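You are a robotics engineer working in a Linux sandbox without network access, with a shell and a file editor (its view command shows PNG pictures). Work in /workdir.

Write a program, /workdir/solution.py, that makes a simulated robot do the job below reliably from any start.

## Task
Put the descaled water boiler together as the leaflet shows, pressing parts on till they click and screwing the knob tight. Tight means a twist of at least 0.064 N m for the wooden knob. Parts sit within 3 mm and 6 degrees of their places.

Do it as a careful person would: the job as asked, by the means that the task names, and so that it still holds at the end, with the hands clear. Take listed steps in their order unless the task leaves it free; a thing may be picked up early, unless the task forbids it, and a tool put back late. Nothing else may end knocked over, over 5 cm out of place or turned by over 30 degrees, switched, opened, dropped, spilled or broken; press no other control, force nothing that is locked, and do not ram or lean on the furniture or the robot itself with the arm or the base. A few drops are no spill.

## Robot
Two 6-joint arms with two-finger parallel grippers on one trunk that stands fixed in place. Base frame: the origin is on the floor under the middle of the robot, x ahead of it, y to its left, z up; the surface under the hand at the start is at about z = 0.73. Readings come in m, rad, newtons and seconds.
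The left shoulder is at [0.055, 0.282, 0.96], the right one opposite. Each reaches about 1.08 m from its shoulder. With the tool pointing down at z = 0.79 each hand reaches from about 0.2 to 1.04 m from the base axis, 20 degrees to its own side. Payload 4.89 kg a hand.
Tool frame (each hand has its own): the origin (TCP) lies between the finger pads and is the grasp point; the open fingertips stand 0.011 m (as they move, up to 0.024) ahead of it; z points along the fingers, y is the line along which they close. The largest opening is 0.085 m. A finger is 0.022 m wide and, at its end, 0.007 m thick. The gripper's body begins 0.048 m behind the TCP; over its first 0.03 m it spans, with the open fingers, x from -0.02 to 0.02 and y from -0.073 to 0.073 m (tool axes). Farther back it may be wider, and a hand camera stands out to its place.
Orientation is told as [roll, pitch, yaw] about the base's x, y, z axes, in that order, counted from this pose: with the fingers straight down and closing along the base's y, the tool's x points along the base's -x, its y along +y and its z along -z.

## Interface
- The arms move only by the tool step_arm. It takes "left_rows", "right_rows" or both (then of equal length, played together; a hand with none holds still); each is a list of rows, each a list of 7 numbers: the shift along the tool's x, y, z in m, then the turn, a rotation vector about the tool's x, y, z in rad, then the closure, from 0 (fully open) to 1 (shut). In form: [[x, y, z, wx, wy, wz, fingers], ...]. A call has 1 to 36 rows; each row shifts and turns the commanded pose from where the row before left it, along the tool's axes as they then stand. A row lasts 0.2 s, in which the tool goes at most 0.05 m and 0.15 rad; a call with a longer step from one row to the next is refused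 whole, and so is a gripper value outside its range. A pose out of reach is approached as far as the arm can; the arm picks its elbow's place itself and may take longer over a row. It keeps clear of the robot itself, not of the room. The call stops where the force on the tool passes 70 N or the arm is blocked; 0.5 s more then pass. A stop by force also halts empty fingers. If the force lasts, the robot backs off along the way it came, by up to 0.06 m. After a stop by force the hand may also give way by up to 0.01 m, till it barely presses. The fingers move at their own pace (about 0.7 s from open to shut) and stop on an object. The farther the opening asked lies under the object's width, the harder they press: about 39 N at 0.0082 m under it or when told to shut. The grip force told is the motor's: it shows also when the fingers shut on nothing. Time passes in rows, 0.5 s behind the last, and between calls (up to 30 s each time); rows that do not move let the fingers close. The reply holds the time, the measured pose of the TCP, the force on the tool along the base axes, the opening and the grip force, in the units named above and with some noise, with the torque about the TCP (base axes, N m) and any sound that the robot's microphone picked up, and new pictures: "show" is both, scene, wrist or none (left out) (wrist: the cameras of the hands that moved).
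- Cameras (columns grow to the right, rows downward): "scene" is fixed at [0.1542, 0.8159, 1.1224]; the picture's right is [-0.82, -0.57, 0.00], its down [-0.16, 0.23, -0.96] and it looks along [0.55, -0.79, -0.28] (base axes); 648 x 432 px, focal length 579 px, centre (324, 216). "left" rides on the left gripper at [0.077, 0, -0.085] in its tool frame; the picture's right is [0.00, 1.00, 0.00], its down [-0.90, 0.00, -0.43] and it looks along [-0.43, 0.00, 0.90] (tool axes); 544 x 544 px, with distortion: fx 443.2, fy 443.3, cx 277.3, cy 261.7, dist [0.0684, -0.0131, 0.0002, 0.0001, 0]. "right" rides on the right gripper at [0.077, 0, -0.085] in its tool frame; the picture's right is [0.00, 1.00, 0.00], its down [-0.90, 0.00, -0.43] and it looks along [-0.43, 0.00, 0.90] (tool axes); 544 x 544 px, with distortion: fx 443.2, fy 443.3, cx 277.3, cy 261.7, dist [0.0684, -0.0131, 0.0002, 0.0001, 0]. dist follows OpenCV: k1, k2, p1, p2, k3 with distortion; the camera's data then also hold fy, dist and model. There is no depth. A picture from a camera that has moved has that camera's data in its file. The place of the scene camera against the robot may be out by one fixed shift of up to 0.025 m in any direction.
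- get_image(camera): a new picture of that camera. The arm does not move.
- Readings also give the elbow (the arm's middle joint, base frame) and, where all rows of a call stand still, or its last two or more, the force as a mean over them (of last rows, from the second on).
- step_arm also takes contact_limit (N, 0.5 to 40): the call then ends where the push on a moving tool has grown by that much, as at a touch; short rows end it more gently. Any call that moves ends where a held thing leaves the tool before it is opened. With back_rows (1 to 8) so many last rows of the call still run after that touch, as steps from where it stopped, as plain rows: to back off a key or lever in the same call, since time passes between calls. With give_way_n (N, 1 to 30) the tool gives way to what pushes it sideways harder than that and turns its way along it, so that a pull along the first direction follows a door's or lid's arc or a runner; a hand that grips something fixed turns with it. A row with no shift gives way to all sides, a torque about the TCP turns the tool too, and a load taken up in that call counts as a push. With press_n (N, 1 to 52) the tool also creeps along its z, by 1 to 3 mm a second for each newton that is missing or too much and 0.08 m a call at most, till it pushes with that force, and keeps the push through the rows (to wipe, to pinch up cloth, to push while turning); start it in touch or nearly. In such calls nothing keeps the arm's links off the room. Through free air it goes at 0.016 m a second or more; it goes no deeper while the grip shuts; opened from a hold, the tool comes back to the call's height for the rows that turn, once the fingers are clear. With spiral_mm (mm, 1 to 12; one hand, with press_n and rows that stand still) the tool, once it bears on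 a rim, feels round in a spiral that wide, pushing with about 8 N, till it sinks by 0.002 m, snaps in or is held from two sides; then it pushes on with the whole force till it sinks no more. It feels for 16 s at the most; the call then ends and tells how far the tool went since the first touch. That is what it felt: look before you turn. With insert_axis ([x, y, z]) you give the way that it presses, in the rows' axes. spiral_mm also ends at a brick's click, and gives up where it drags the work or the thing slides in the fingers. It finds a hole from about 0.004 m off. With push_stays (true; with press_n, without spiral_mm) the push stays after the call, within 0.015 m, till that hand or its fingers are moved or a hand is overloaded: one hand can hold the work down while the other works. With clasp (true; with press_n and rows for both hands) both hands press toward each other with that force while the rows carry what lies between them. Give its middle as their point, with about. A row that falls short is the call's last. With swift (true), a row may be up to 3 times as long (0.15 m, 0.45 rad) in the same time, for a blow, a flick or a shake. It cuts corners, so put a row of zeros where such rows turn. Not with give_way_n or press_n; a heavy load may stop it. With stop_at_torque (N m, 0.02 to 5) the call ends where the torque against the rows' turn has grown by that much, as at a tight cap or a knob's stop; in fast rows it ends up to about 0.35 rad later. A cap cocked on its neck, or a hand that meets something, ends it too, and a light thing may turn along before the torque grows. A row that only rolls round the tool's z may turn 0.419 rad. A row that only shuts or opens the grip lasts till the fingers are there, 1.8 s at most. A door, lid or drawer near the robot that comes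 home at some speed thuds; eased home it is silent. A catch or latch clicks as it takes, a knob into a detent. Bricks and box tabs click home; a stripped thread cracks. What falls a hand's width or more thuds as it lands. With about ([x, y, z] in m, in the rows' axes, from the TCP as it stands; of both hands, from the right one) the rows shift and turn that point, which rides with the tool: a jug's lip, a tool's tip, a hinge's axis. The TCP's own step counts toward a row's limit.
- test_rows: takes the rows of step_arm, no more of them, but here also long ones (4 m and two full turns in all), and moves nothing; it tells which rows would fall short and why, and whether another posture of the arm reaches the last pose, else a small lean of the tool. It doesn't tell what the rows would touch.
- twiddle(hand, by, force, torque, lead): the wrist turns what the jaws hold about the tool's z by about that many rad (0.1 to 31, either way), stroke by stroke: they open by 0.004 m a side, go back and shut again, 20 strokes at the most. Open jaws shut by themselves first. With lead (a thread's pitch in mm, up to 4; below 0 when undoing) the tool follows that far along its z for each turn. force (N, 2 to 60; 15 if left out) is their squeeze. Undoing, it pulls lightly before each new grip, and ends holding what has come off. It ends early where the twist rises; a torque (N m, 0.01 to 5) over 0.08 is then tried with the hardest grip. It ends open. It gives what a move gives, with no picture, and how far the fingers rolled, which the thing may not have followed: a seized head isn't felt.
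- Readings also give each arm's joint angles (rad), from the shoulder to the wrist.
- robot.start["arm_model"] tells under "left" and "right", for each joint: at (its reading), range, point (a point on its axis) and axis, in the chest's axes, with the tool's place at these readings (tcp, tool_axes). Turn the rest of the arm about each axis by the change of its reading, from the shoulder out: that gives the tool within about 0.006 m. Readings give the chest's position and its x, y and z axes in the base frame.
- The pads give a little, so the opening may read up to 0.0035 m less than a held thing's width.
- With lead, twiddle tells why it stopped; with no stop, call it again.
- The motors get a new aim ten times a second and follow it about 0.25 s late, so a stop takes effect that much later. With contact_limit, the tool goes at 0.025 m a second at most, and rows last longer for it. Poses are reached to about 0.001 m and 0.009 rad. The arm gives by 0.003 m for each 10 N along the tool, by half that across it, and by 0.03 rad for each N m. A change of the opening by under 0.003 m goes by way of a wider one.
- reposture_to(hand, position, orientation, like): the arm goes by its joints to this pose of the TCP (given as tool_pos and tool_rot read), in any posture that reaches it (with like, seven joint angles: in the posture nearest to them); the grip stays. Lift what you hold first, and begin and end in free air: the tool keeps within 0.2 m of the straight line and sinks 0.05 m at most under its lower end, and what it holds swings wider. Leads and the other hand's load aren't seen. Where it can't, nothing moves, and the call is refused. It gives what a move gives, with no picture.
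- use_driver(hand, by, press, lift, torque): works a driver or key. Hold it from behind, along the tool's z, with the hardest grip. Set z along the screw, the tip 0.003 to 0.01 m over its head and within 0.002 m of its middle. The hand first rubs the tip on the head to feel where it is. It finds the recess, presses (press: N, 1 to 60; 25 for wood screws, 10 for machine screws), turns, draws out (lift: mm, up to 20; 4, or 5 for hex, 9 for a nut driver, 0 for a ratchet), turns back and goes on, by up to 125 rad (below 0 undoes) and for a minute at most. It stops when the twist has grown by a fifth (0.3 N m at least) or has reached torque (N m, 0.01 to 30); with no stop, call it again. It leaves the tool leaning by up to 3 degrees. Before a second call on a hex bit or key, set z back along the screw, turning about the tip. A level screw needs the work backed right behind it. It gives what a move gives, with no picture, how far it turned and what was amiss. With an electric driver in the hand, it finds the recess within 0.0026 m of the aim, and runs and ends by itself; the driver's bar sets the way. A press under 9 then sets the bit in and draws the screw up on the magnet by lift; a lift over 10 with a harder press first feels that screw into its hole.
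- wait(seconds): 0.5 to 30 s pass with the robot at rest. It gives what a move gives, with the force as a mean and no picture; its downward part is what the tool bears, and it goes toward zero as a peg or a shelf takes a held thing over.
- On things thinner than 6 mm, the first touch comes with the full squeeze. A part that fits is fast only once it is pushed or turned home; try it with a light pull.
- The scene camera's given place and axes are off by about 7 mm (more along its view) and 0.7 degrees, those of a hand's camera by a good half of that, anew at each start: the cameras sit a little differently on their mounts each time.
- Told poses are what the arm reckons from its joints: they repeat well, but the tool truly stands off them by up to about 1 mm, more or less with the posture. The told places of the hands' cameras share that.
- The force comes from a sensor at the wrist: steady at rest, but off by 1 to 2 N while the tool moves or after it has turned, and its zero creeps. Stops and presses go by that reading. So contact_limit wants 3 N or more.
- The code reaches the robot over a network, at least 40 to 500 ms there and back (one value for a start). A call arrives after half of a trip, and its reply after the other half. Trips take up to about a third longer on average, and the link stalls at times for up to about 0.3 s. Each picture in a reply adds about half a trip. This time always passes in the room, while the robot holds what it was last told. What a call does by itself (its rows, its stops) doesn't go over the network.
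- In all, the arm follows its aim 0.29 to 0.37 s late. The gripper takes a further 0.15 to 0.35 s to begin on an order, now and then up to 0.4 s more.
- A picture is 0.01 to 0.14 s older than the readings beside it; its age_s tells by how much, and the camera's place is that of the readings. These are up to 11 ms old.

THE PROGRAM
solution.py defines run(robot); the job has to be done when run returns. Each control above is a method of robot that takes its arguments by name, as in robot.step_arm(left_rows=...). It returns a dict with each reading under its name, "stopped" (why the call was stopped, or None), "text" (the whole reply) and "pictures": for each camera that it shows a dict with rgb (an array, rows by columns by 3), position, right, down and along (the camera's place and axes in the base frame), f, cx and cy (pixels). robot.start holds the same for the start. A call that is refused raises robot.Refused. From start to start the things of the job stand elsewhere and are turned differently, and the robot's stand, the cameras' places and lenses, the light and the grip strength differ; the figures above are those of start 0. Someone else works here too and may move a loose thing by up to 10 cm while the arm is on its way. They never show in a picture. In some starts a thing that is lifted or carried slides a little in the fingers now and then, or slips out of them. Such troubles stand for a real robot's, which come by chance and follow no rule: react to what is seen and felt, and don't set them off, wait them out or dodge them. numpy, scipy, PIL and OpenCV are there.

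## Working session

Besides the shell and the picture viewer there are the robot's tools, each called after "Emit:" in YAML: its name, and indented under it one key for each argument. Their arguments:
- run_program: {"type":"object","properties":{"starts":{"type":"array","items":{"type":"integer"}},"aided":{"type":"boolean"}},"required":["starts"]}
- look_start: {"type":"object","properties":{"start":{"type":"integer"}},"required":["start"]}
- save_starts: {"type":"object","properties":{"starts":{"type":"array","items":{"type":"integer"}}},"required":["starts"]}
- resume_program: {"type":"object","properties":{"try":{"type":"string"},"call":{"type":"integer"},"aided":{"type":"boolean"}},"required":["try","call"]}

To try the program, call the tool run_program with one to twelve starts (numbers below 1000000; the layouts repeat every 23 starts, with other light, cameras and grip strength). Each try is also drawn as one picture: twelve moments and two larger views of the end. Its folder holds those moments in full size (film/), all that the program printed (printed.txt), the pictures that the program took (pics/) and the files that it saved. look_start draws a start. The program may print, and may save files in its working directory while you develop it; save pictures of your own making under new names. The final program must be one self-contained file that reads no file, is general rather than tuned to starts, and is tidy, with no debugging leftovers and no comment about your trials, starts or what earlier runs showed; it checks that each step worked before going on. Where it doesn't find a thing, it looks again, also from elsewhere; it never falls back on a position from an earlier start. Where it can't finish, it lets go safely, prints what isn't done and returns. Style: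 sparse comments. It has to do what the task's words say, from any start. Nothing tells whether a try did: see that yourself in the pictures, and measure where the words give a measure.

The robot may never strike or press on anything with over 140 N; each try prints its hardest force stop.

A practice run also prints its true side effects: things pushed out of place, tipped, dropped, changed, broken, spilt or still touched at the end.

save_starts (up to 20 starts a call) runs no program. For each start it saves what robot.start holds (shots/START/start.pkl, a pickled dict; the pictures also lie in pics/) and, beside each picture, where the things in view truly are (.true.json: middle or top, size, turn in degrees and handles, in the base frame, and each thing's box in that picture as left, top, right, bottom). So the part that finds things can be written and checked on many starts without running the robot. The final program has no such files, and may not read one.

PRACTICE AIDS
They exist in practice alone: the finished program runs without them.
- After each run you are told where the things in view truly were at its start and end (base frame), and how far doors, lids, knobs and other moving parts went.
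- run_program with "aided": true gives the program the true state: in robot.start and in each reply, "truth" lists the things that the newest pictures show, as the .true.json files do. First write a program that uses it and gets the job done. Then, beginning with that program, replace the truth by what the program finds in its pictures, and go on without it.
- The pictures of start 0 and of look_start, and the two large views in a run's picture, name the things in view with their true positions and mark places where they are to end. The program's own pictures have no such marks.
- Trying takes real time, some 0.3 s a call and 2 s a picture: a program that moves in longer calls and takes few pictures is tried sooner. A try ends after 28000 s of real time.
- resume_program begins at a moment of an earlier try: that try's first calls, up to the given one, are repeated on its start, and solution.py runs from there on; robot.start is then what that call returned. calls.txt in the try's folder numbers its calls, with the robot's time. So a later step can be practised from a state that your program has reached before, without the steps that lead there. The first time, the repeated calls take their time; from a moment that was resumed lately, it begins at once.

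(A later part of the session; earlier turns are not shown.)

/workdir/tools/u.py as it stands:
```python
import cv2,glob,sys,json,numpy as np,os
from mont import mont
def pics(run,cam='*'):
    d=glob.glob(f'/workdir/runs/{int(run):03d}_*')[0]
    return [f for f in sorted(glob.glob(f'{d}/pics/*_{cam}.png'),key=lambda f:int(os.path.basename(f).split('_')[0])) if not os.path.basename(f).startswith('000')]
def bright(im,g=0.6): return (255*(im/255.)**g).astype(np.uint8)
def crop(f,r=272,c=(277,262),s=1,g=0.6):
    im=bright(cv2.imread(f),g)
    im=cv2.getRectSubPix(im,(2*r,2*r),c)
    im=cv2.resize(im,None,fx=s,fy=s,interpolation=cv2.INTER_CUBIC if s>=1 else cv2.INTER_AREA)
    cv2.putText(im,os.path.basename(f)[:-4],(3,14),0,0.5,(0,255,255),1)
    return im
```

```bash
cd /workdir && cat src/g_room.py src/h_grip.py
```

```text
# ---------------------------------------------------------------- free room

@functools.lru_cache
def gripper_points(width, opening):
    """The fingertips as they close from opening to width, and the rest of the gripper, in the tool's frame."""
    inner, outer, tip = width / MM / 2, opening / MM / 2, finger_tip(width) / MM
    outline = [(s * x, tip - back) for s in (-1, 1) for x, back in ((7, 0), (9.9, 1.1), (11, 4), (11, 38))]
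    tips = [np.array([(x, s * y, z) for x, z in outline for y in (inner, outer + 6.8)]) for s in (-1, 1)]
    fingers = finger_blocks(opening)
    return skin(tips + fingers[1::3], 3), skin(palm_blocks() + fingers[2::3], 11)


def arm_points(arm, T):
    """The undersides of the forearm and the wrist."""
    joints = arm.chain(arm.joints(T))[0]
    centres = np.vstack([joints[1:]] + [dotted(a, b, 0.05)[0] for a, b in zip(joints, joints[1:])])
    under = np.vstack([ring(0, r, z, 0.03)[0] for r, z in ((0.025, -0.06), (0.06, -0.03))])
    return (centres[:, None] + under).reshape(-1, 3)


def arm_balls(arm, T):
    """Centres and radii of balls that cover the arm and its gripper."""
    joints = np.vstack([arm.base, arm.chain(arm.joints(T))[0], apply(T, -0.15 * Z)])
    links = np.vstack([joints] + [dotted(a, b, 0.05)[0] for a, b in zip(joints, joints[1:])])
    hand = apply(T, [(0, 0, -0.1), (0.07, 0, -0.1), (-0.02, 0, -0.1), *box([0], (-0.035, 0.035), (-0.07, -0.01))])
    return np.vstack([links, hand]), np.repeat([0.062, 0.042], [len(links), len(hand)])


def clearance(a, b):
    return (norm(a[0][:, None] - b[0]) - a[1][:, None] - b[1]).min()


class Ground:
    """How high things stand on the table, on a grid of 1 mm. Unmodelled things stand beyond x = far."""

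    CORNER = np.array([0.0, -0.95])

    def __init__(self, things, far):
        self.far = far
        heights = np.zeros((1400, 1900), np.uint8)
        pieces = [apply(T, piece) for shape, T in things for piece in shape.pieces]
        for piece in sorted(pieces, key=lambda p: p[:, 2].max()):
            top = int(np.clip(np.ceil((piece[:, 2].max() - TABLE) / MM - 0.3), 0, 255))
            cv2.fillConvexPoly(heights, cv2.convexHull(np.int32((piece[:, :2] - self.CORNER)[:, ::-1] / MM + 0.5)), top)
        self.near, self.wide = (cv2.dilate(heights, cv2.getStructuringElement(cv2.MORPH_ELLIPSE, (n, n))) for n in (5, 17))

    def height(self, pts, grid):
        cells = np.clip(np.rint((pts[..., :2] - self.CORNER) / MM).astype(int), 0, np.array(grid.shape) - 1)
        return TABLE + grid[cells[..., 0], cells[..., 1]] * MM

    def room(self, pts, grid=None):
        return (pts[..., 2] - self.height(pts, self.wide if grid is None else grid)).min(-1)

    def intrusion(self, pts):
        """How deep the points dip into the space where the unmodelled things may be."""
        beyond = pts[pts[:, 0] > self.far]
        return (TABLE + np.minimum(1.7 * (beyond[:, 0] - self.far), 0.28) - beyond[:, 2]).max(initial=0)

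    def open_spots(self, area):
        """The roomiest flat spot in each third of the area."""
        pts = box(*(np.arange(area[:, i].min(), area[:, i].max(), 5 * MM) for i in (0, 1)), [0])
        pts[:, 2] = self.height(pts, self.near)
        flat = cv2.distanceTransform(np.uint8(self.wide == self.near), cv2.DIST_L2, 5)
        free = cv2.distanceTransform(np.uint8(self.near < 10), cv2.DIST_L2, 5)
        low = cv2.distanceTransform(np.uint8(self.near < 50), cv2.DIST_L2, 5)
        room = self.height(pts, np.minimum(np.minimum(2.5 * flat, free), 0.7 * low)) - TABLE
        room = np.minimum(np.minimum(room, -2 * outside(area, pts)), 0.08) - 0.1 * pts[:, 0]
        third = np.digitize(pts[:, 1], np.percentile(pts[:, 1], (33, 67)))
        return [pts[np.where(third == i, room, -1).argmax()] for i in range(3)]

    def path(self, arm, start, goal, pts, margin=0.02):
        """Poses along the joints' straight way, raised over whatever is in between."""
        a, b = arm.joints(start), arm.joints(goal)
        rough = [arm.chain(q)[1] for q in np.linspace(a, b, 9)]
        steps = [inv(p) @ q for p, q in zip(rough, rough[1:])]
        n = 8 * max(max(norm(s[:3, 3]) / 0.042, norm(rotvec(s)) / 0.14) for s in steps)
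        poses = [arm.chain(q)[1] for q in np.linspace(a, b, int(n) + 2)]
        clouds = [np.vstack([apply(T, pts), arm_points(arm, T)]) for T in poses]
        depth = np.array([self.intrusion(c) for c in clouds])
        lifts = np.maximum([margin - self.room(c) for c in clouds], depth - np.linspace(depth[0], depth[-1], len(depth)))
        if norm((goal - start)[:2, 3]) > 0.1:
            lifts = np.maximum(lifts, [TABLE + 0.155 - c[:, 2].min() for c in clouds])
        z = np.array([T[2, 3] for T in poses]) + ndimage.maximum_filter1d(np.maximum(lifts, 0), 3)
        z = np.minimum(np.maximum.accumulate(z), np.maximum.accumulate(z[::-1])[::-1])
        return [shifted(T, (h - T[2, 3]) * Z) for T, h in zip(poses, z)] + [goal]


# ---------------------------------------------------------------- choosing grips

PLAY = 9 * MM


@functools.cache
def holds(side, tilt, flip):
    """Tool poses in the part's frame, those whose pads bear best first, each with its cost."""
    R = rot(Y * tilt * DEG) @ DOWN @ rot(Z * np.pi * flip)
    tips = box(np.arange(-20, 21), [0], np.arange(-8, 20, 0.5)) * MM
    q = side.patch @ R - tips[:, None]
    inside = np.minimum(11 * MM - abs(q[..., 0]), 13 * MM - abs(q[..., 2] + 13 * MM))
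    bearing = np.clip(inside / (2 * MM) + 0.25, 0, 1).mean(1)
    costs = side.cost + 2.5 * (1 - bearing) + 20 * abs(tips[:, 0]) + 10 * tips[:, 2]
    order = [i for i in np.argsort(costs) if bearing[i] > 0.25]
    return side.T[:3, :3] @ R, apply(side.T, (tips[order] - finger_tip(side.width) * Z) @ R.T), costs[order]


class Grip:
    def __init__(self, cost, part, hold, width):
        self.cost, self.part, self.hold, self.width = cost, part, hold, width
        self.tool = part @ hold
        self.tips, self.rest = gripper_points(width, width + PLAY)

    def clear_of(self, ground, tool):
        return ground.room(apply(tool, self.tips), ground.near) > 0.8 * MM and ground.room(apply(tool, self.rest)) > 4 * MM


def depth_along(kind, down):
    return (kind.shape.corners @ down).max()


def grips(kind, T, ground, down, depth, lean):
    """Ways to take the part and set it down with its side down lowest, the gripper reaching depth that way at most."""
    found = []
    spins = kind.spins[:12] if kind.round and abs(down[2]) > 0.99 else kind.spins
    if kind.round and abs(T[2, 2]) < 0.9:
        T = T @ pose(R=rot(Z * heading(T[2, :2])))
    for spin, side, tilt, flip in itertools.product(spins, kind.sides, range(-180, 180, 15), (0, 1)):
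        part = T @ spin
        R, places, costs = holds(side, tilt, flip)
        now, then = -part[2, :3] @ R, down @ R
        if now[2] < np.cos(63 * DEG) or then[2] < np.cos(lean + DEG) or max(abs(now[1]), abs(then[1])) > 0.45:
            continue
        pts = np.vstack(gripper_points(side.width, side.width + PLAY))
        allowed = np.ones(len(places), bool)
        for d, limit in ((-part[2, :3], depth_along(kind, -part[2, :3]) - MM), (down, depth)):
            allowed &= places @ d + (pts @ (d @ R)).max() < limit
        awkward = 0.6 * (np.arccos(min(now[2], 1)) ** 3 + np.arccos(min(then[2], 1)) ** 3) + 4 * (now[1] ** 2 + then[1] ** 2)
        apart = pts[(abs(pts[:, 1]) > side.width / 2 + 2 * MM) | (pts[:, 2] < -0.03)]
        apart = np.vstack([apart - now * up for up in np.arange(0, 0.031, 0.003)])
        for i in np.flatnonzero(allowed)[:120:4]:
            grip = Grip(costs[i] + awkward, part, pose(places[i], R), side.width)
            if grip.clear_of(ground, grip.tool) and not kind.shape.meets(apply(grip.hold, apart)):
                grip.cost += 0.4 * (ground.room(apply(grip.tool, grip.tips)) < 0)
                found.append(grip)
                break
    return sorted(found, key=lambda g: g.cost)


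def strain(arm, tool, ground):
    """How unhandy this tool pose is for the arm; infinite where it cannot be had."""
    if not arm.reaches(np.array([tool, shifted(tool, max(TABLE + 0.24 - tool[2, 3], 0.05) * Z)])).all():
        return np.inf
    q, links = arm.joints(tool), arm_points(arm, tool)
    if ground.room(links) < 0.01:
        return np.inf
    cloud = np.vstack([links, apply(tool, gripper_points(0.02, 0.03)[1])])
    return (12 * ground.intrusion(cloud) + 0.01 * q[5] ** 4 + 0.3 * (q[4] - np.pi / 2) ** 2 + 0.6 * max(1.5 - q[2], 0) ** 2
            + 0.5 * max(-tool[2, 0], 0))


def stop_short(kind, tool, width):
    """How far above its seat the part has to stay for the opening gripper, given in the body's frame, to clear the rim."""
    pts = apply(tool, np.vstack(gripper_points(width, width + PLAY)))
    over = norm(pts[:, :2]) < 0.06 if kind is HANDLE else norm(pts[:, :2]) > 0.047
    return (0.141 - pts[over, 2]).max(initial=-0.01)


class Plan:
    """Which hand takes a part how, and where to: its seat, or a handier place on the table."""

    def __init__(self, cost=np.inf, hand=None, grip=None, goal=None, direct=True):
        self.cost, self.hand, self.grip, self.goal, self.direct = cost, hand, grip, goal, direct


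def takes(hands, options, ground):
    found = [(grip.cost + strain(hand.arm, grip.tool, ground), hand, grip) for grip in options[:60] for hand in hands]
    return sorted((take for take in found if take[0] < np.inf), key=lambda take: take[0])


def direct_plan(kind, T, hands, ground, body):
    plan = Plan()
    for cost, hand, grip in takes(hands, grips(kind, T, ground, -Z, -kind.floor, kind.lean), ground):
        for spin in kind.spins[::2 if kind.round else 1] if cost < plan.cost else ():
            tool = kind.seat @ spin @ grip.hold
            blind = BODY.hides(apply(kind.seat, [1.2 * kind.entry * Z]), (tool @ hand.camera)[:3, 3] + kind.entry * Z)[0]
            total = cost + strain(hand.arm, body @ tool, ground) + 0.3 * (blind and kind is not HANDLE)
            if total < plan.cost and stop_short(kind, tool, grip.width) < kind.slack:
                plan = Plan(total, hand, grip, kind.seat @ spin)
    return plan


def detour_plan(kind, T, hands, ground, body, spots):
    plan = Plan()
    for rank, down in enumerate(kind.rests[:2]):
        options = takes(hands, grips(kind, T, ground, down, depth_along(kind, down) + kind.drop, 60 * DEG), ground)[:30]
        upright = kind.round and abs(down[2]) > 0.99
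        for spot in spots:
            onward = None
            for yaw in np.arange(12) * np.pi / 6:
                there = resting(kind, down, yaw, spot, spot[2])
                puts = [(cost + strain(hand.arm, there @ grip.hold, ground), hand, grip) for cost, hand, grip in options
                        if cost < plan.cost and grip.clear_of(ground, shifted(there @ grip.hold, (kind.drop + MM) * Z))]
                cost, hand, grip = min(puts, key=lambda put: put[0], default=(np.inf, None, None))
                if cost < plan.cost:
                    if onward is None or not upright:
                        onward = min(direct_plan(kind, there, hands, ground, body).cost, 8 + 2 * rank)
                    if cost + onward + 1 < plan.cost:
                        plan = Plan(cost + onward + 1, hand, grip, there, False)
    return plan
```

```bash
cd /workdir && cat src/i_bench.py dev/rec.py lg; ls tools; cat tools/L.py tools/ed.py tools/tr.py
```

```text
# ---------------------------------------------------------------- what is where

class Bench:
    def __init__(self, robot):
        self.robot = robot
        self.hands = [Hand(robot, side) for side in ("left", "right")]
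        self.body = self.table = self.area = None
        self.boards, self.views, self.fitted = [], [], []
        self.loose = {}
        self.far = 0.7

    def whole(self, shape=BODY):
        return Group([(shape, pose())] + [(kind.shape, kind.seat) for kind in self.fitted])

    def boiler(self, shape=BODY):
        return [] if self.body is None else [(self.whole(shape), self.body)]

    def parts(self, without=None):
        return [(kind.shape, T) for kind, T in self.loose.items() if kind is not without]

    def ground(self, without=None):
        return Ground(self.boards + self.boiler(BULK) + self.parts(without), self.far)

    def level_at(self, point):
        on_board = any(outside(apply(T, shape.corners), point) < 0 for shape, T in self.boards)
        return BOARD_TOP if on_board else TABLE

    def levels_near(self, point):
        return {self.level_at(point + 0.012 * level(a)) for a in np.arange(8) * np.pi / 4}

    def handiest(self, point):
        return min(self.hands, key=lambda hand: norm(hand.arm.base - point))

    def other(self, hand):
        return self.hands[hand is self.hands[0]]

    def go(self, hand, goal, alone=True):
        if alone:
            self.park(self.other(hand))
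        if hand.move(*self.ground().path(hand.arm, hand.aim, goal, hand.bulk())):
            raise Trouble(f"the {hand.side} hand was stopped on its way")
        if norm((hand.T - goal)[:3, 3]) > 2 * MM:
            hand.move(goal, contact_limit=6)

    def park(self, *hands):
        for hand in sorted(hands, key=lambda hand: -hand.T[2, 3]):
            if norm((hand.T - hand.home)[:3, 3]) > 0.03:
                self.go(hand, hand.home, alone=False)

    def survey(self, shift=0.0):
        """Pictures of the whole table, both hands sweeping side by side."""
        self.views = []
        for x, y in ((0.72, 0), (0.72, 0.21), (0.52, 0.21), (0.52, 0), (0.52, -0.21), (0.72, -0.21)):
            goals = [pose((x + shift, y + side, 1.08), DOWN) for side in (0.22, -0.22)]
            rows = {}
            for hand, goal in zip(self.hands, goals):
                hand.opening = 0 if hand.load else WIDE
                rows[hand.side + "_rows"] = hand.rows([goal])
            n = max(map(len, rows.values()))
            reply = self.robot.step_arm(**{name: r + [[0.0] * 6 + r[0][6:]] * (n - len(r)) for name, r in rows.items()})
            for hand, goal in zip(self.hands, goals):
                hand.read(reply)
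                hand.arrive(goal)
                self.views.append(hand.look())

    def take_stock(self):
        """Finds the boiler, the boards and the loose parts in the survey's pictures."""
        score, T = find_body(self.whole(), self.views)
        if score < 0.3:
            raise Trouble("the body is not to be seen")
        self.body = T
        self.boards = find_boards(self.views, self.boiler(BULK))
        note('boards', [show(T) for _, T in self.boards], 'body', round(score, 2), show(self.body))  #DEV
        if self.area is None:
            self.area = np.vstack([apply(T, shape.corners) for shape, T in self.boards])
            self.far = np.mean([T[0, 3] for _, T in self.boards]) + 0.13
        self.loose = {}
        taken = self.fitted + [hand.load.kind for hand in self.hands if hand.load]
        for kind in (FILTER, TUBE, LID, HANDLE, KNOB, LENS, COVER):
            if kind not in taken:
                self.spot(kind, self.views)

    def first_look(self, shift):
        starts = [hand.look(self.robot.start["pictures"][hand.side]) for hand in self.hands]
        self.survey(shift)
        for i, view in enumerate(starts):
            calibrate([view] + self.views[i::2], reaches=(30, 20, 12, 8, 5, 3, 2))
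        self.table = find_table(self.views)
        self.take_stock()
        for hand in self.hands[::-1]:
            self.body = calibrate(self.see_body(hand, 3), self.body)

    def look_round(self, shift=0.0):
        self.park(*self.hands)
        self.survey(shift)
        self.take_stock()

    def spot(self, kind, views, shun=()):
        """Looks for the part in the pictures and notes where it lies."""
        self.loose.pop(kind, None)
        screens = self.boiler(BULK) + self.parts()
        spots = candidates(kind, views, TABLE + 0.02, screens, self.table, self.area)
        if kind is TUBE:
            spots = [apply(T, PEG + 0.05 * Z) for shape, T in self.boards if shape is LID_BOARD] + spots
        top = 0.33
        for point in spots:
            near = seeing(views, point, self.boiler(BULK))
            if top > 0.55 or not near or any(norm((point - p)[:2]) < 0.02 for p in shun):
                continue
            span = 0.3 * np.ptp(kind.shape.corners, axis=0).max() + 0.008
            fits = identify(kind, point, [self.level_at(point)], near, span, self.boiler(BULK))
            score, T = max(fits, key=lambda fit: fit[0])
            score *= colour_match(kind, T, near) * (1 if len(near) > 1 else 0.85)
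            note('spot', kind.name, point, round(score, 2), len(near))  #DEV
            if score > top:
                top, self.loose[kind] = score, T

    def close_views(self, hand, point, rise, count):
        """Pictures of a point from several sides."""
        ground, pts = self.ground(), np.vstack(gripper_points(WIDE, WIDE))
        ahead, options, views = unit((point - hand.arm.base) * (1, 1, 0)), [], []
        roll, around = hand.arm.joints(hand.T)[5], apply(inv(self.body), point + ring(0, 0.015, 0, 1)[0])
        for lean, turn in itertools.product((0, 0.3, 0.6), np.arange(16) * np.pi / 8):
            R = rot(np.cross(ahead, Z) * lean) @ rot(Z * turn) @ DOWN
            T = pose(point - rise * R[:, 2], R)
            lift = max(0.03 - ground.room(apply(T, pts)), ground.intrusion(apply(T, pts)), 0)
            T = shifted(T, lift * Z)
            if hand.arm.reaches(np.array([T, shifted(T, 0.06 * Z)])).all():
                eye = (T @ hand.camera)[:3, 3]
                hidden = point[2] < TABLE + 0.1 and self.whole().hides(around, apply(inv(self.body), eye)).mean() > 0.3
                options.append((3 * lean + 8 * lift + 3 * hidden + 0.15 * abs(hand.arm.joints(T)[5] - roll), T, eye))
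        if not options:
            raise Trouble(f"the {hand.side} hand cannot get a view")
        hand.opening = WIDE
        for _ in range(count):
            _, T, _ = min(options, key=lambda o: o[0] + 25 * sum(max(0.115 - norm(o[2] - v.eye), 0) for v in views))
            self.go(hand, T)
            views.append(hand.look())
        return views

    def onlooker(self, hand):
        """Brings the other hand to where its camera shows the top and the bottom of the part in this one."""
        other, ground, pts = self.other(hand), self.ground(), np.vstack(gripper_points(WIDE, WIDE))
        (shape, T), = hand.carried()
        point = (apply(T, shape.middle) + apply(self.body, BODY.middle)) / 2
        busy, options = arm_balls(hand.arm, hand.T), []
        leans = [0 * Z] + [lean * level(a) for lean in (0.3, 0.6) for a in np.arange(8) * np.pi / 4]
        for lean, turn, distance in itertools.product(leans, np.arange(12) * np.pi / 6, (0.29, 0.35, 0.42)):
            R = rot(lean) @ rot(Z * turn) @ DOWN
            ray = R @ other.camera[:3, :3] @ unit((0, -0.15, 1))
            tool = pose(point - distance * ray - R @ other.camera[:3, 3], R)
            if ground.room(apply(tool, pts)) > 0.03 and tool[2, 3] > TABLE + 0.18 and other.arm.reaches(tool):
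                spare = clearance(arm_balls(other.arm, tool), busy)
                cost = strain(other.arm, tool, ground) + 8 * distance + 3 * (ray @ T[:3, 1]) ** 2 + 30 * max(0.07 - spare, 0)
                if spare > 0.04 and cost < np.inf:
                    options.append((-cost, (cost, tool)))
        screens = Group([(Shape(plain=finger_blocks(hand.gap) + palm_blocks()), hand.T), (BULK, self.body)])
        ranked = []
        for cost, tool in best(options, 60):
            eye = (tool @ other.camera)[:3, 3]
            edges = shape.outline(apply(inv(T), eye))[0]
            heights = edges[~screens.hides(apply(T, edges), eye), 2] - shape.middle[2]
            ranked.append((-cost - sum(60 / (15 + (s * heights > 0.03).sum()) for s in (-1, 1)), tool))
        other.opening = WIDE
        for tool in best(ranked, 20):
            if all(clearance(arm_balls(other.arm, via), busy) > 0.02 for via in ground.path(other.arm, other.aim, tool, pts)):
                self.go(other, tool, alone=False)
                return other
        return hand

    def track_body(self, views, enough=0.42):
        """Updates the boiler's pose if it is still about where it was."""
        whole = self.whole()

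        def fit(T):
            T = refine(whole, T, views, (2, 2, 0.01, 0.01, 0.01, 1.5), (8, 5, 3, 2, 1.5))
            return support(whole, T, views), T

        score, T = fit(self.body)
        if score < 0.5:
            tries = [scan(whole, self.body @ pose(R=rot(Z * a * DEG)), views, 0.014, MM) for a in range(-24, 25, 3)]
            score, T = max([(score, T), *map(fit, best(tries, 2))], key=lambda pair: pair[0])
        note('body', views[0].name, round(score, 2), ((T - self.body)[:2, 3] / MM).round(1), round(rotvec(inv(self.body) @ T)[2] / DEG, 1))  #DEV
        keep(views, BODY, T)  #DEV
        if score > enough:
            self.body = T
        return score > enough

    def see_body(self, hand, count=2):
        for shift in (0.0, -0.06, None):
            views = self.close_views(hand, self.body[:3, 3] + 0.14 * Z, 0.11, count)
            if self.track_body(views):
                return views
            if shift is not None:
                self.look_round(shift)
        raise Trouble("the body is not to be seen")

    def inspect(self, kind, enough):
        """Measures from close by how the part lies; gives how well it shows, or 0 if it is not there."""
        point = apply(self.loose[kind], kind.shape.middle)
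        views = self.close_views(self.handiest(point), point, 0.05 + 0.6 * np.ptp(kind.shape.corners, axis=0).max(), 2)
        fits = identify(kind, point, self.levels_near(point), views, 0.008, self.boiler())
        score, T = max(fits, key=lambda fit: fit[0])
        note('close', kind.name, views[0].name, sorted({(round(a, 2), round(U[2, 2], 1)) for a, U in fits})[::-1][:4], round(colour_match(kind, T, views), 2), show(T), against_truth(kind, T))  #DEV
        keep(views, kind.shape, T)  #DEV
        if score * colour_match(kind, T, views) > enough:
            self.loose[kind] = T
            return score
        self.spot(kind, views)
        return 0

    def see_part(self, kind):
        """Finds the part, looking over the whole table again if it is not where it was."""
        for shift, enough in ((None, 0.48), (0.0, 0.46), (-0.06, 0.42), (0.04, 0.38)):
            if shift is not None:
                self.look_round(shift)
            shun = []
            while kind in self.loose and len(shun) < 3:
                shun.append(apply(self.loose[kind], kind.shape.middle))
                score = self.inspect(kind, enough)
                if score:
                    return score
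                if kind not in self.loose and shift is not None:
                    self.spot(kind, self.views, shun)
        raise Lost(f"the {kind.name} is not to be found")

import pickle, time
np.set_printoptions(precision=4, suppress=True, linewidth=200, legacy='1.25')
NM = dict(zip(KINDS, ['scale filter', 'steam tube', 'water boiler handle', 'switch cover', 'lamp lens', 'water boiler lid', 'wooden knob']))
_look = Hand.look
_n = [0]; _truth = {}; _t = [0.0]; _log = []; _kept = []
def look(self, picture=None):
    truth = None
    if picture is None:
        r = self.robot.get_image(camera=self.side); picture = r["pictures"][self.side]; truth = r.get('truth')
    _truth.update({t['name']: t for t in truth or []})
    v = _look(self, picture)
    d = dict(picture); d['rgb'] = cv2.imencode('.png', d['rgb'])[1]
    pickle.dump(dict(pic=d, side=self.side, tool=self.T, gap=self.gap, camera=self.camera, offset=self.mount.offset, truth=truth), open(f'v{_n[0]:03d}.pkl', 'wb'))
    v.name = _n[0]; _n[0] += 1
    return v
Hand.look = look
def note(*a):
    if not _log: _log.append(open('log.txt', 'w'))
    print(f'{_t[0]:.0f}', *a, file=_log[0], flush=True)
def show(T): return f"{T[:3,3]} {Rotation.from_matrix(T[:3,:3]).as_euler('ZYZ',degrees=True).round(1) if T[2,2] < 0.9999 else round(heading(T[:3,0]) / DEG, 1)}"
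def log_move(h, target, rows, options):
    _t[0] = h.reply['time_s']
    note('   mv', h.side[0], len(rows), options.get('contact_limit', ''), h.T[:3, 3], 'err', ((h.T - target)[:3, 3] / MM).round(1), round(1000 * norm(rotvec(inv(target) @ h.T))), 'F', h.force.round(0), 'gap', round(h.gap / MM, 1), h.stopped[11:75], h.reply.get('heard') or '')
def against_truth(kind, T):
    t = _truth.get(NM[kind])
    return '' if t is None else f"TRUTH {((apply(T, kind.shape.middle) - t['centre']) / MM).round(1)} tilt {np.arccos(np.clip(T[2, 2], -1, 1)) / DEG:.1f}/{t['tilt']}"
def keep(views, shape, T, others=()):
    name = next((k.name for k in KINDS if k.shape is shape), 'body')
    _kept.extend((v.name, name, T, v.mount.offset) for v in views)
    pickle.dump(_kept, open('kept.pk', 'wb'))
def verdict(job):
    print('fitted', len(job.fitted), 'pics', _n[0], 'cpu', round(time.process_time()))
def after(job, hand, kind):
    pass
#!/bin/bash
# lg RUN START [from to] : overview, or everything between two times
f=$(printf "/workdir/runs/%03d_start%s/log.txt" $1 $2)
if [ -z "$3" ]; then grep -v "  mv\| spot " $f | cut -c1-${W:-170}; else awk -v a=$3 -v b=$4 '$1>=a && $1<=b' $f | grep -v " spot " | cut -c1-${W:-150}; fi
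L.py
ba.py
ed.py
m_b2.py
m_body.py
m_hand.py
m_pad.py
m_parts.py
meas.py
mont.py
ortho.py
ov.py
t1.py
t2.py
t3.py
t4.py
t5.py
t6.py
t7.py
t8.py
tr.py
u.py
vw.py
import glob,pickle,json,os,sys,time
for f in sorted(glob.glob('/workdir/src/*.py')): exec(compile(open(f).read(),f,'exec'))
from mont import mont
from u import bright
np.set_printoptions(precision=4,suppress=True,linewidth=200)
def rundir(n,s=None): return sorted(glob.glob(f'/workdir/runs/{int(n):03d}_start{"*" if s is None else s}'))[0]
def load(d,stored=True):
    M={'left':Mount(),'right':Mount()}; V=[]
    for f in sorted(glob.glob(d+'/v*.pkl')):
        p=pickle.load(open(f,'rb')); pic=dict(p['pic']); pic['rgb']=cv2.imdecode(pic['rgb'],1)
        v=View(pic,M[p['side']]); v.tool,v.gap,v.told=p['tool'],p['gap'],p['tool']@p['camera']; v.side=p['side']; v.truth={t['name']:t for t in p['truth'] or []}; v.name=int(f[-7:-4])
        if 'between_fingers' in dir(v): v.between_fingers(p['tool'],p['gap'])
        if stored: M[p['side']].offset=p['offset']
        V.append(v)
    return V
def truth(s):
    out={}
    for k in range(s%23,40,23):
      for f in glob.glob(f'/workdir/shots/{s if s<40 else k}/pics/*.true.json'):
        d=json.load(open(f))
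        for t in (d if isinstance(d,list) else d['things']): out.setdefault(t['name'],t)
    return out
def overlay(v,shape,T,size=300,g=0.6,pad=12,dots=True):
    pts,uv,n=v.edges_of(shape,T)
    if len(uv)==0: return np.zeros((size,size,3),np.uint8)
    c=(uv.min(0)+uv.max(0))/2; r=(uv.max(0)-uv.min(0)).max()/2+pad; s=size/2/r
    M=np.array([[s,0,size/2-s*c[0]],[0,s,size/2-s*c[1]]])
    im=cv2.warpAffine(bright(v.rgb[...,::-1],g),M,(size,size),flags=cv2.INTER_CUBIC)
    if dots:
        for p in uv: cv2.circle(im,tuple(np.int32((M@[*p,1])*16)),10,(0,255,0),-1,cv2.LINE_AA,4)
    cv2.putText(im,str(getattr(v,'name','')),(3,14),0,0.5,(0,255,255),1)
    return im
def show(T): return f"{T[:3,3]} {Rotation.from_matrix(T[:3,:3]).as_euler('xyz',degrees=True).round(1)}"
def oldviews(run):
    from u import pics
    M={'left':Mount(),'right':Mount()}
    M['left'].offset=nudge(np.array([-0.1,-4.15,6.05,0.33,-0.31,-0.35])); M['right'].offset=nudge(np.array([-3.03,-2.55,2.56,-0.04,-0.06,-0.04]))
    out={}
    for f in pics(run):
        n,c=os.path.basename(f)[:-4].split('_')
        if c in M:
            j=json.load(open(f[:-4]+'.json')); j['rgb']=cv2.imread(f)[...,::-1]
            out[int(n)]=View(j,M[c]); out[int(n)].name=n
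    return out
NM=dict(zip(KINDS,['scale filter','steam tube','water boiler handle','switch cover','lamp lens','water boiler lid','wooden knob']))
def sub(f,a,b,n=1):
    f='/workdir/src/'+f+'.py'; s=open(f).read(); assert s.count(a)>=1,(f,a); open(f,'w').write(s.replace(a,b,n))
def fn(f,name,new):
    """replace a function or method whole"""
    import ast
    f='/workdir/src/'+f+'.py'; s=open(f).read(); L=s.split('\n')
    ns=[n for n in ast.walk(ast.parse(s)) if isinstance(n,(ast.FunctionDef,ast.ClassDef)) and n.name==name and n.col_offset<=4]
    assert len(ns)==1,(name,len(ns)); n=ns[0]
    a=min([n.lineno]+[d.lineno for d in n.decorator_list])
    new=new.strip('\n').split('\n') if new.strip() else []
    open(f,'w').write('\n'.join(L[:a-1]+new+L[n.end_lineno+(0 if new else 1 if n.col_offset else 2):]))
import sys,glob,pickle
d=sorted(glob.glob(f'/workdir/runs/{int(sys.argv[1]):03d}_start{sys.argv[2]}'))[0]
last={}
for f in sorted(glob.glob(d+'/v*.pkl')):
    p=pickle.load(open(f,'rb'))
    for t in p['truth'] or []:
        if any(a in t['name'] for a in sys.argv[3:]):
            s=str({k:v for k,v in t.items() if k not in('box','size','name') and 'box' not in k})
            if last.get(t['name'])!=s: print(f[-7:-4],t['name'],s)
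            last[t['name']]=s
```

```bash
cd /workdir && W=130 ./lg 13 1 | head -190
```

```text
0 boards ['[0.6015 0.2979 0.73  ] 0.5', '[ 0.6022 -0.2421  0.73  ] 0.9'] body 0.68 [0.6541 0.033  0.73  ] -93.9
62 body 14 0.59 [ 0.2 -0.8] 0.3
85 body 17 0.69 [0.4 1.4] -0.4
85 awkward 0.78
93 close scale filter 20 [(0.73, 0.4), (0.67, 0.4), (0.26, -0.0), (0.25, 0.4)] 1 [0.6084 0.1889 0.7398] [103.5  68.8  -0. ] TRUTH 
93 direct scale filter 1.0
93 plan ('left', array([-8.9,  0. , 66.7]), array([ 0.71,  0.  , -0.71]), array([ 0.09, -0.39, -0.91]), array([-0.21,  0.89, -0.4 
99 hover 22 0.66 [-0.4  0.5]
110 in hand 23 0.58 [ 0.4  0.1 -0.1] [ 0.  -0.5 -0. ] TRUTH [0.7 0.6 1.2] tilt 0.3/0
110 body 23 0.71 [0.1 0.4] 0.3
113 in hand 24 0.6 [ 0.1 -0.  -0.1] [ 0. -0. -0.] TRUTH [0.8 1.1 1.3] tilt 0.1/0
113 body 24 0.65 [-0.3  0.1] -0.0
119 probe 0 0 over 34.2 short 35.3 [-0.1  0.4] 
128 body 25 0.67 [-0.2 -0.4] -0.3
128 sits 25 0.62 [0.1 0.  0. ]
136 push 10 -0.0 
139 push 22 -0.0 
143 push 38 -0.0 
146 HARD
164 HARD END 
170 close steam tube 26 [(0.65, 1.0), (0.59, 1.0), (0.37, 0.0), (0.35, -0.0)] 1 [0.5336 0.2069 0.7386] -0.0 TRUTH [0.6 0.9 1.1] ti
170 direct steam tube 0.12
170 plan ('left', array([  0.,   0., 109.]), array([ 0.,  0., -1.]), array([ 0.,  0., -1.]), array([-0.97,  0.26, -0.  ]))
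175 hover 28 0.78 [0.3 0.4]
184 in hand 29 0.62 [ 0.1 -0.1  0. ] [ 0.2  0.  -0. ] TRUTH [1.1 1.2 1.1] tilt 0.1/0
184 body 29 0.69 [ 1.4 -0.4] -0.4
189 in hand 30 0.71 [ 0.   0.1 -0. ] [ 0.  0. -0.] TRUTH [1.4 1.  0.7] tilt 0.1/0
189 body 30 0.45 [ 0.2 -0.1] -0.1
195 probe 0 0 over 0.7 short -5.2 [-0.  -0.5] snap
213 close handle 31 [(0.55, 0.0), (0.5, 0.0), (0.34, -0.0), (0.3, -0.0)] 1 [ 0.5091 -0.0914  0.7494] [  0.9  90.  -90. ] TRUTH [ 0
213 direct handle 1.89
213 plan ('right', array([128.1, -13. ,  92.1]), array([-0.02,  0.71, -0.71]), array([-0.71,  0.01, -0.71]), array([-0.71,  0.01, 
223 hover 33 0.5 [ 0.5 -0. ]
232 in hand 34 0.46 [-0.8  0.  -0. ] [-0.   0.5  0. ] TRUTH [ 1.3 -0.5  0.4] tilt 0.2/0
245 aside 35 0.64 [0.7 0.7 0.7] [ 0.1 -0.8  0. ] TRUTH [ 1.3  0.3 -0.9] tilt 0.5/0
245 body 35 0.68 [0.1 0.1] -0.0
247 aside 36 0.64 [0.1 0.1 0.2] [-0. -0. -0.] TRUTH [ 1.1  0.4 -0.5] tilt 0.2/0
247 body 36 0.7 [-0.1 -0.3] 0.0
252 probe 0 0 over 13.0 short -10.0 [ 0.5 -0.8] 
256 probe 1.2 0.0 over 15.2 short -10.0 [1.3 0.2] 
260 probe 1.2 1.0 over 15.5 short -10.0 [0.3 1.7] 
264 probe 1.2 2.1 over 15.6 short -10.0 [-0.5  1.7] 
268 probe 1.2 3.1 over 14.8 short -10.0 [-0.8  0.2] 
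272 probe 1.2 4.2 over 15.1 short -10.0 [-0.4 -0.6] 
277 probe 1.2 5.2 over 10.6 short -10.0 [ 0.8 -0.8] 
281 probe 2.4 0.0 over 15.6 short -10.0 [3.1 0.6] 
285 probe 2.4 0.6 over 15.7 short -10.0 [2.4 1.3] 
289 probe 2.4 1.3 over 15.4 short -10.0 [0.7 2.3] 
293 probe 2.4 1.9 over 15.7 short -10.0 [-0.4  2.7] 
297 probe 2.4 2.5 over 15.7 short -10.0 [-1.7  1.7] 
300 probe 2.4 3.1 over 15.9 short -10.0 [-1.7  0.2] 
304 probe 2.4 3.8 over 15.7 short -10.0 [-1.3 -1. ] 
309 probe 2.4 4.4 over 12.9 short -10.0 [-0.6 -1.6] 
314 probe 2.4 5.0 over 10.1 short -10.0 [-0.2 -1.4] 
318 probe 2.4 5.7 over 15.8 short -10.0 [ 1.9 -1.6] 
318 TROUBLE the handle does not go in
330 in hand 37 0.44 [-0.8 -0.  -0.1] [-0.1  0.3  0.3] TRUTH [ 0.3 -0.  -2.1] tilt 90.3/91
348 close handle 38 [(0.65, 0.0), (0.6, 0.0), (0.31, 0.0), (0.3, 0.0)] 1 [ 0.5092 -0.0919  0.7494] [  1.  90. -90.] TRUTH [ 0.6 -0
348 direct handle 1.9
348 plan ('right', array([128.1, -13. ,  92.1]), array([-0.02,  0.71, -0.71]), array([-0.71,  0.01, -0.71]), array([-0.71,  0.01, 
354 hover 40 0.54 [0.7 0.5]
363 in hand 41 0.46 [-0.9  0.  -0. ] [-0.1  0.5  0. ] TRUTH [ 0.5 -0.5  0.6] tilt 0.6/0
374 aside 42 0.64 [0.7 0.6 0.1] [ 0.1 -1.2 -0.1] TRUTH [ 0.9  0.3 -0.3] tilt 1.0/0
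374 body 42 0.69 [-0.7 -0. ] -0.4
377 aside 43 0.67 [0.4 0.5 0.8] [ 0.  -0.   0.1] TRUTH [ 0.5  0.1 -0.7] tilt 0.2/1
377 body 43 0.69 [0.  0.1] -0.1
381 probe 0 0 over 14.1 short -10.0 [ 0.7 -0.6] 
385 probe 1.2 0.0 over 14.7 short -10.0 [ 1.3 -0.1] 
389 probe 1.2 1.0 over 15.5 short -10.0 [0.5 1.3] 
393 probe 1.2 2.1 over 15.5 short -10.0 [-0.5  1.5] 
397 probe 1.2 3.1 over 16.0 short -10.0 [-0.8  0.4] 
401 probe 1.2 4.2 over 15.8 short -10.0 [-0.2 -0.7] 
408 probe 1.2 5.2 over 2.7 short -10.0 [ 0.4 -0.5] 
420 body 44 0.66 [-0.6 -1.3] 0.4
420 sits 44 0.59 [ 0.2  0.  -2.5]
428 push 10 -0.7 snap
437 close switch cover 45 [(0.6, 1.0), (0.56, 1.0), (0.44, 1.0), (0.41, 1.0)] 1 [ 0.4773 -0.3766  0.7373] -103.4 TRUTH [ 0.3 -0.6 
437 direct switch cover 0.26
437 plan ('right', array([ 0. ,  0. , 32.4]), array([ 0.,  0., -1.]), array([-0.,  0., -1.]), array([-0.97,  0.23,  0.  ]))
446 hover 47 0.56 [-0.3  0. ]
454 in hand 48 0.31 [ 0.3 -0.1  0.1] [-0.   0.9  0. ] TRUTH [-0.5 -0.2  0.8] tilt 1.0/1
454 body 48 0.52 [-0.2 -0.2] 0.2
457 in hand 49 0.46 [-0.7 -0.   0. ] [-0.  -0.5  0. ] TRUTH [-0.2 -0.4  0.8] tilt 0.7/2
457 body 49 0.53 [ 0.1 -0.1] 0.2
461 probe 0 0 over 7.4 short 1.4 [-0.4 -0.5] 
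464 probe 1.2 0.0 over 9.9 short 1.4 [1.6 0.7] 
467 probe 1.2 1.0 over 10.0 short 1.4 [0.7 1.3] 
470 probe 1.2 2.1 over 10.0 short 1.4 [-0.3  1.1] 
475 probe 1.2 3.1 over 2.3 short 1.4 [-0.5 -1. ] snap
485 close lamp lens 50 [(0.69, 1.0), (0.64, 1.0), (0.46, -1.0), (0.41, -0.0)] 1 [ 0.6928 -0.2148  0.7373] -0.0 TRUTH [ 0.8 -0.8 -0
485 direct lamp lens 0.06
485 plan ('right', array([ 0. ,  0. , 32.2]), array([ 0.,  0., -1.]), array([-0., -0., -1.]), array([-1.,  0.,  0.]))
490 hover 52 0.61 [-0.4 -0. ]
498 in hand 53 0.52 [-0.7 -0.1  0.3] [ 0.  -0.4  0. ] TRUTH [ 1.2 -0.1 -1. ] tilt 0.5/0
498 body 53 0.49 [0.3 0.3] -0.1
501 in hand 54 0.6 [0.1 0.  0.1] [-0.  -0.1 -0. ] TRUTH [ 1.  -0.1 -1.3] tilt 0.2/1
501 body 54 0.48 [0.1 0.4] 0.1
506 probe 0 0 over 4.4 short 0.8 [-0.4 -0.8] 
510 probe 1.2 0.0 over 6.2 short 0.8 [1.6 0.3] 
514 probe 1.2 1.0 over 6.2 short 0.8 [0.5 0.9] 
518 probe 1.2 2.1 over 6.2 short 0.8 [-0.8  1.4] 
522 probe 1.2 3.1 over 6.5 short 0.8 [-1.7  0.5] 
526 probe 1.2 4.2 over 4.3 short 0.8 [-0.4 -1.1] 
529 probe 1.2 5.2 over 8.0 short 0.8 [ 0.5 -1.3] 
533 probe 2.4 0.0 over 6.3 short 0.8 [2.4 0.1] 
536 probe 2.4 0.6 over 6.3 short 0.8 [1.9 1.8] 
540 probe 2.4 1.3 over 6.2 short 0.8 [0.9 2.3] 
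544 probe 2.4 1.9 over 6.4 short 0.8 [-0.9  1.6] 
547 probe 2.4 2.5 over 6.4 short 0.8 [-2.3  1.4] 
551 probe 2.4 3.1 over 6.3 short 0.8 [-2.1  0.2] 
554 probe 2.4 3.8 over 7.8 short 0.8 [-2.2 -1.1] 
557 probe 2.4 4.4 over 10.2 short 0.8 [-0.9 -2.3] 
560 probe 2.4 5.0 over 10.2 short 0.8 [ 0.4 -2.9] 
563 probe 2.4 5.7 over 8.0 short 0.8 [ 2.  -1.3] 
563 TROUBLE the lamp lens does not go in
567 in hand 55 0.63 [-0.4 -0.   0.2] [ 0.  -0.3  0. ] TRUTH [ 1.4 -0.8 -1.8] tilt 0.2/1
583 close lamp lens 56 [(0.68, 1.0), (0.66, 1.0), (0.39, 0.0), (0.38, -1.0)] 1 [ 0.6912 -0.2149  0.7379] 0.0 TRUTH [ 0.2 -0.9 -0.1
583 direct lamp lens 0.06
583 plan ('right', array([ 0. ,  0. , 32.2]), array([ 0.,  0., -1.]), array([-0., -0., -1.]), array([-1., -0.,  0.]))
589 hover 58 0.57 [-0.1  0.1]
597 in hand 59 0.42 [-0.3 -0.   0.3] [-0.  -0.3  0. ] TRUTH [ 0.2 -0.5 -0.8] tilt 0.4/0
597 body 59 0.5 [ 0.2 -0.2] -0.0
600 in hand 60 0.57 [ 0.1 -0.   0.2] [ 0.  -0.2  0. ] TRUTH [ 0.3 -0.6 -0.9] tilt 0.5/0
600 body 60 0.49 [-0.2 -0.1] 0.1
605 probe 0 0 over 4.3 short 0.6 [-0.3 -0.8] 
608 probe 1.2 0.0 over 4.2 short 0.6 [ 0.6 -0.5] 
612 probe 1.2 1.0 over 7.0 short 0.6 [0.9 1.7] 
616 probe 1.2 2.1 over 7.0 short 0.6 [-0.6  1.2] 
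620 probe 1.2 3.1 over 4.3 short 0.6 [-0.5 -0.6] 
624 probe 1.2 4.2 over 4.3 short 0.6 [-0.2 -0.7] 
628 probe 1.2 5.2 over 4.3 short 0.6 [-0.  -1.1] 
631 probe 2.4 0.0 over 6.9 short 0.6 [2.1 0.4] 
635 probe 2.4 0.6 over 7.0 short 0.6 [2.7 1.5] 
638 probe 2.4 1.3 over 7.2 short 0.6 [0.2 2.7] 
642 probe 2.4 1.9 over 7.0 short 0.6 [-0.9  2.5] 
646 probe 2.4 2.5 over 7.0 short 0.6 [-1.5  0.9] 
649 probe 2.4 3.1 over 7.2 short 0.6 [-2.1 -0.4] 
652 probe 2.4 3.8 over 9.0 short 0.6 [-2.1 -1. ] 
655 probe 2.4 4.4 over 10.0 short 0.6 [-0.9 -2.1] 
658 probe 2.4 5.0 over 10.2 short 0.6 [ 0.3 -2.8] 
661 probe 2.4 5.7 over 8.5 short 0.6 [ 1.8 -1.1] 
661 TROUBLE the lamp lens does not go in
665 in hand 61 0.55 [-0.4 -0.2  0.2] [-0.  -0.2  0. ] TRUTH [ 0.9 -0.3 -1.2] tilt 0.3/1
682 close lamp lens 62 [(0.72, 1.0), (0.68, 1.0), (0.4, -0.0), (0.38, -1.0)] 1 [ 0.6907 -0.2148  0.7377] 0.0 TRUTH [ 0.7  0.2 -0.3
682 direct lamp lens 0.06
682 plan ('right', array([ 0. ,  0. , 32.2]), array([ 0.,  0., -1.]), array([-0., -0., -1.]), array([-1., -0.,  0.]))
687 hover 64 0.63 [-0.3  0. ]
695 in hand 65 0.53 [-0.1 -0.4  0.2] [ 0.  -0.3 -0. ] TRUTH [ 1.  -0.3 -0.6] tilt 0.4/1
695 body 65 0.49 [0.2 0. ] 0.2
698 in hand 66 0.64 [0.1 0.1 0.1] [-0.  -0.1  0. ] TRUTH [ 0.7 -1.  -0.5] tilt 0.2/1
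698 body 66 0.48 [-0.2  0. ] 0.0
703 probe 0 0 over 7.1 short 1.0 [0.1 0.6] 
706 probe 1.2 0.0 over 7.2 short 1.0 [1.2 0.1] 
710 probe 1.2 1.0 over 7.1 short 1.0 [0.7 0.5] 
714 probe 1.2 2.1 over 7.1 short 1.0 [0.  1.1] 
717 probe 1.2 3.1 over 7.2 short 1.0 [-1.7  0.3] 
721 probe 1.2 4.2 over 4.7 short 1.0 [-0.2 -1.7] 
725 probe 1.2 5.2 over 4.5 short 1.0 [ 0.4 -1.5] 
729 probe 2.4 0.0 over 7.3 short 1.0 [2.5 0.3] 
732 probe 2.4 0.6 over 7.4 short 1.0 [2.  1.6] 
736 probe 2.4 1.3 over 7.1 short 1.0 [0.6 2.3] 
739 probe 2.4 1.9 over 7.1 short 1.0 [-0.7  2. ] 
743 probe 2.4 2.5 over 7.1 short 1.0 [-2.   1.7] 
746 probe 2.4 3.1 over 7.2 short 1.0 [-2.2 -0.3] 
750 probe 2.4 3.8 over 4.7 short 1.0 [-1.  -1.4] 
753 probe 2.4 4.4 over 10.0 short 1.0 [-1.1 -2.6] 
756 probe 2.4 5.0 over 8.5 short 1.0 [ 0.3 -1.8] 
760 probe 2.4 5.7 over 7.2 short 1.0 [ 2.1 -1.4] 
760 TROUBLE the lamp lens does not go in
764 in hand 67 0.56 [-0.3 -0.   0.1] [-0.  -0.3 -0. ] TRUTH [-0.1 -1.  -0. ] tilt 0.2/0
780 close lamp lens 68 [(0.7, 1.0), (0.65, 1.0), (0.34, -0.0), (0.32, -0.0)] 1 [ 0.6907 -0.2149  0.7378] 0.0 TRUTH [ 0.7 -0.9 -0.2
780 direct lamp lens 0.06
780 plan ('right', array([ 0. ,  0. , 32.2]), array([ 0.,  0., -1.]), array([-0., -0., -1.]), array([-1., -0.,  0.]))
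786 hover 70 0.58 [-0.1  0.2]
794 in hand 71 0.49 [ 1.1 -0.5  0.3] [ 0.  -0.2 -0. ] TRUTH [-0.5 -1.3  1.4] tilt 0.3/0
794 body 71 0.5 [-0.  -0.2] -0.5
796 in hand 72 0.57 [0.2 0.1 0.1] [-0.  -0.2  0. ] TRUTH [-0.4 -1.   0.5] tilt 0.1/0
796 body 72 0.49 [-0.2  0. ] 0.1
801 probe 0 0 over 8.3 short 1.3 [0.2 0.1] 
804 probe 1.2 0.0 over 8.4 short 1.3 [1.3 0.1] 
807 probe 1.2 1.0 over 8.2 short 1.3 [0.4 1.2] 
810 probe 1.2 2.1 over 8.3 short 1.3 [-0.6  1. ] 
813 probe 1.2 3.1 over 8.5 short 1.3 [-1.2  0.3] 
818 probe 1.2 4.2 over 4.8 short 1.3 [-0.8 -1.7] 
821 probe 1.2 5.2 over 4.9 short 1.3 [-0.2 -1.8] 
824 probe 2.4 0.0 over 8.4 short 1.3 [3.1 0.2] 
828 probe 2.4 0.6 over 8.4 short 1.3 [2.4 1.9] 
831 probe 2.4 1.3 over 8.3 short 1.3 [0.5 2.4] 
834 probe 2.4 1.9 over 8.5 short 1.3 [-0.7  2. ] 
837 probe 2.4 2.5 over 8.6 short 1.3 [-2.1  1.5] 
```

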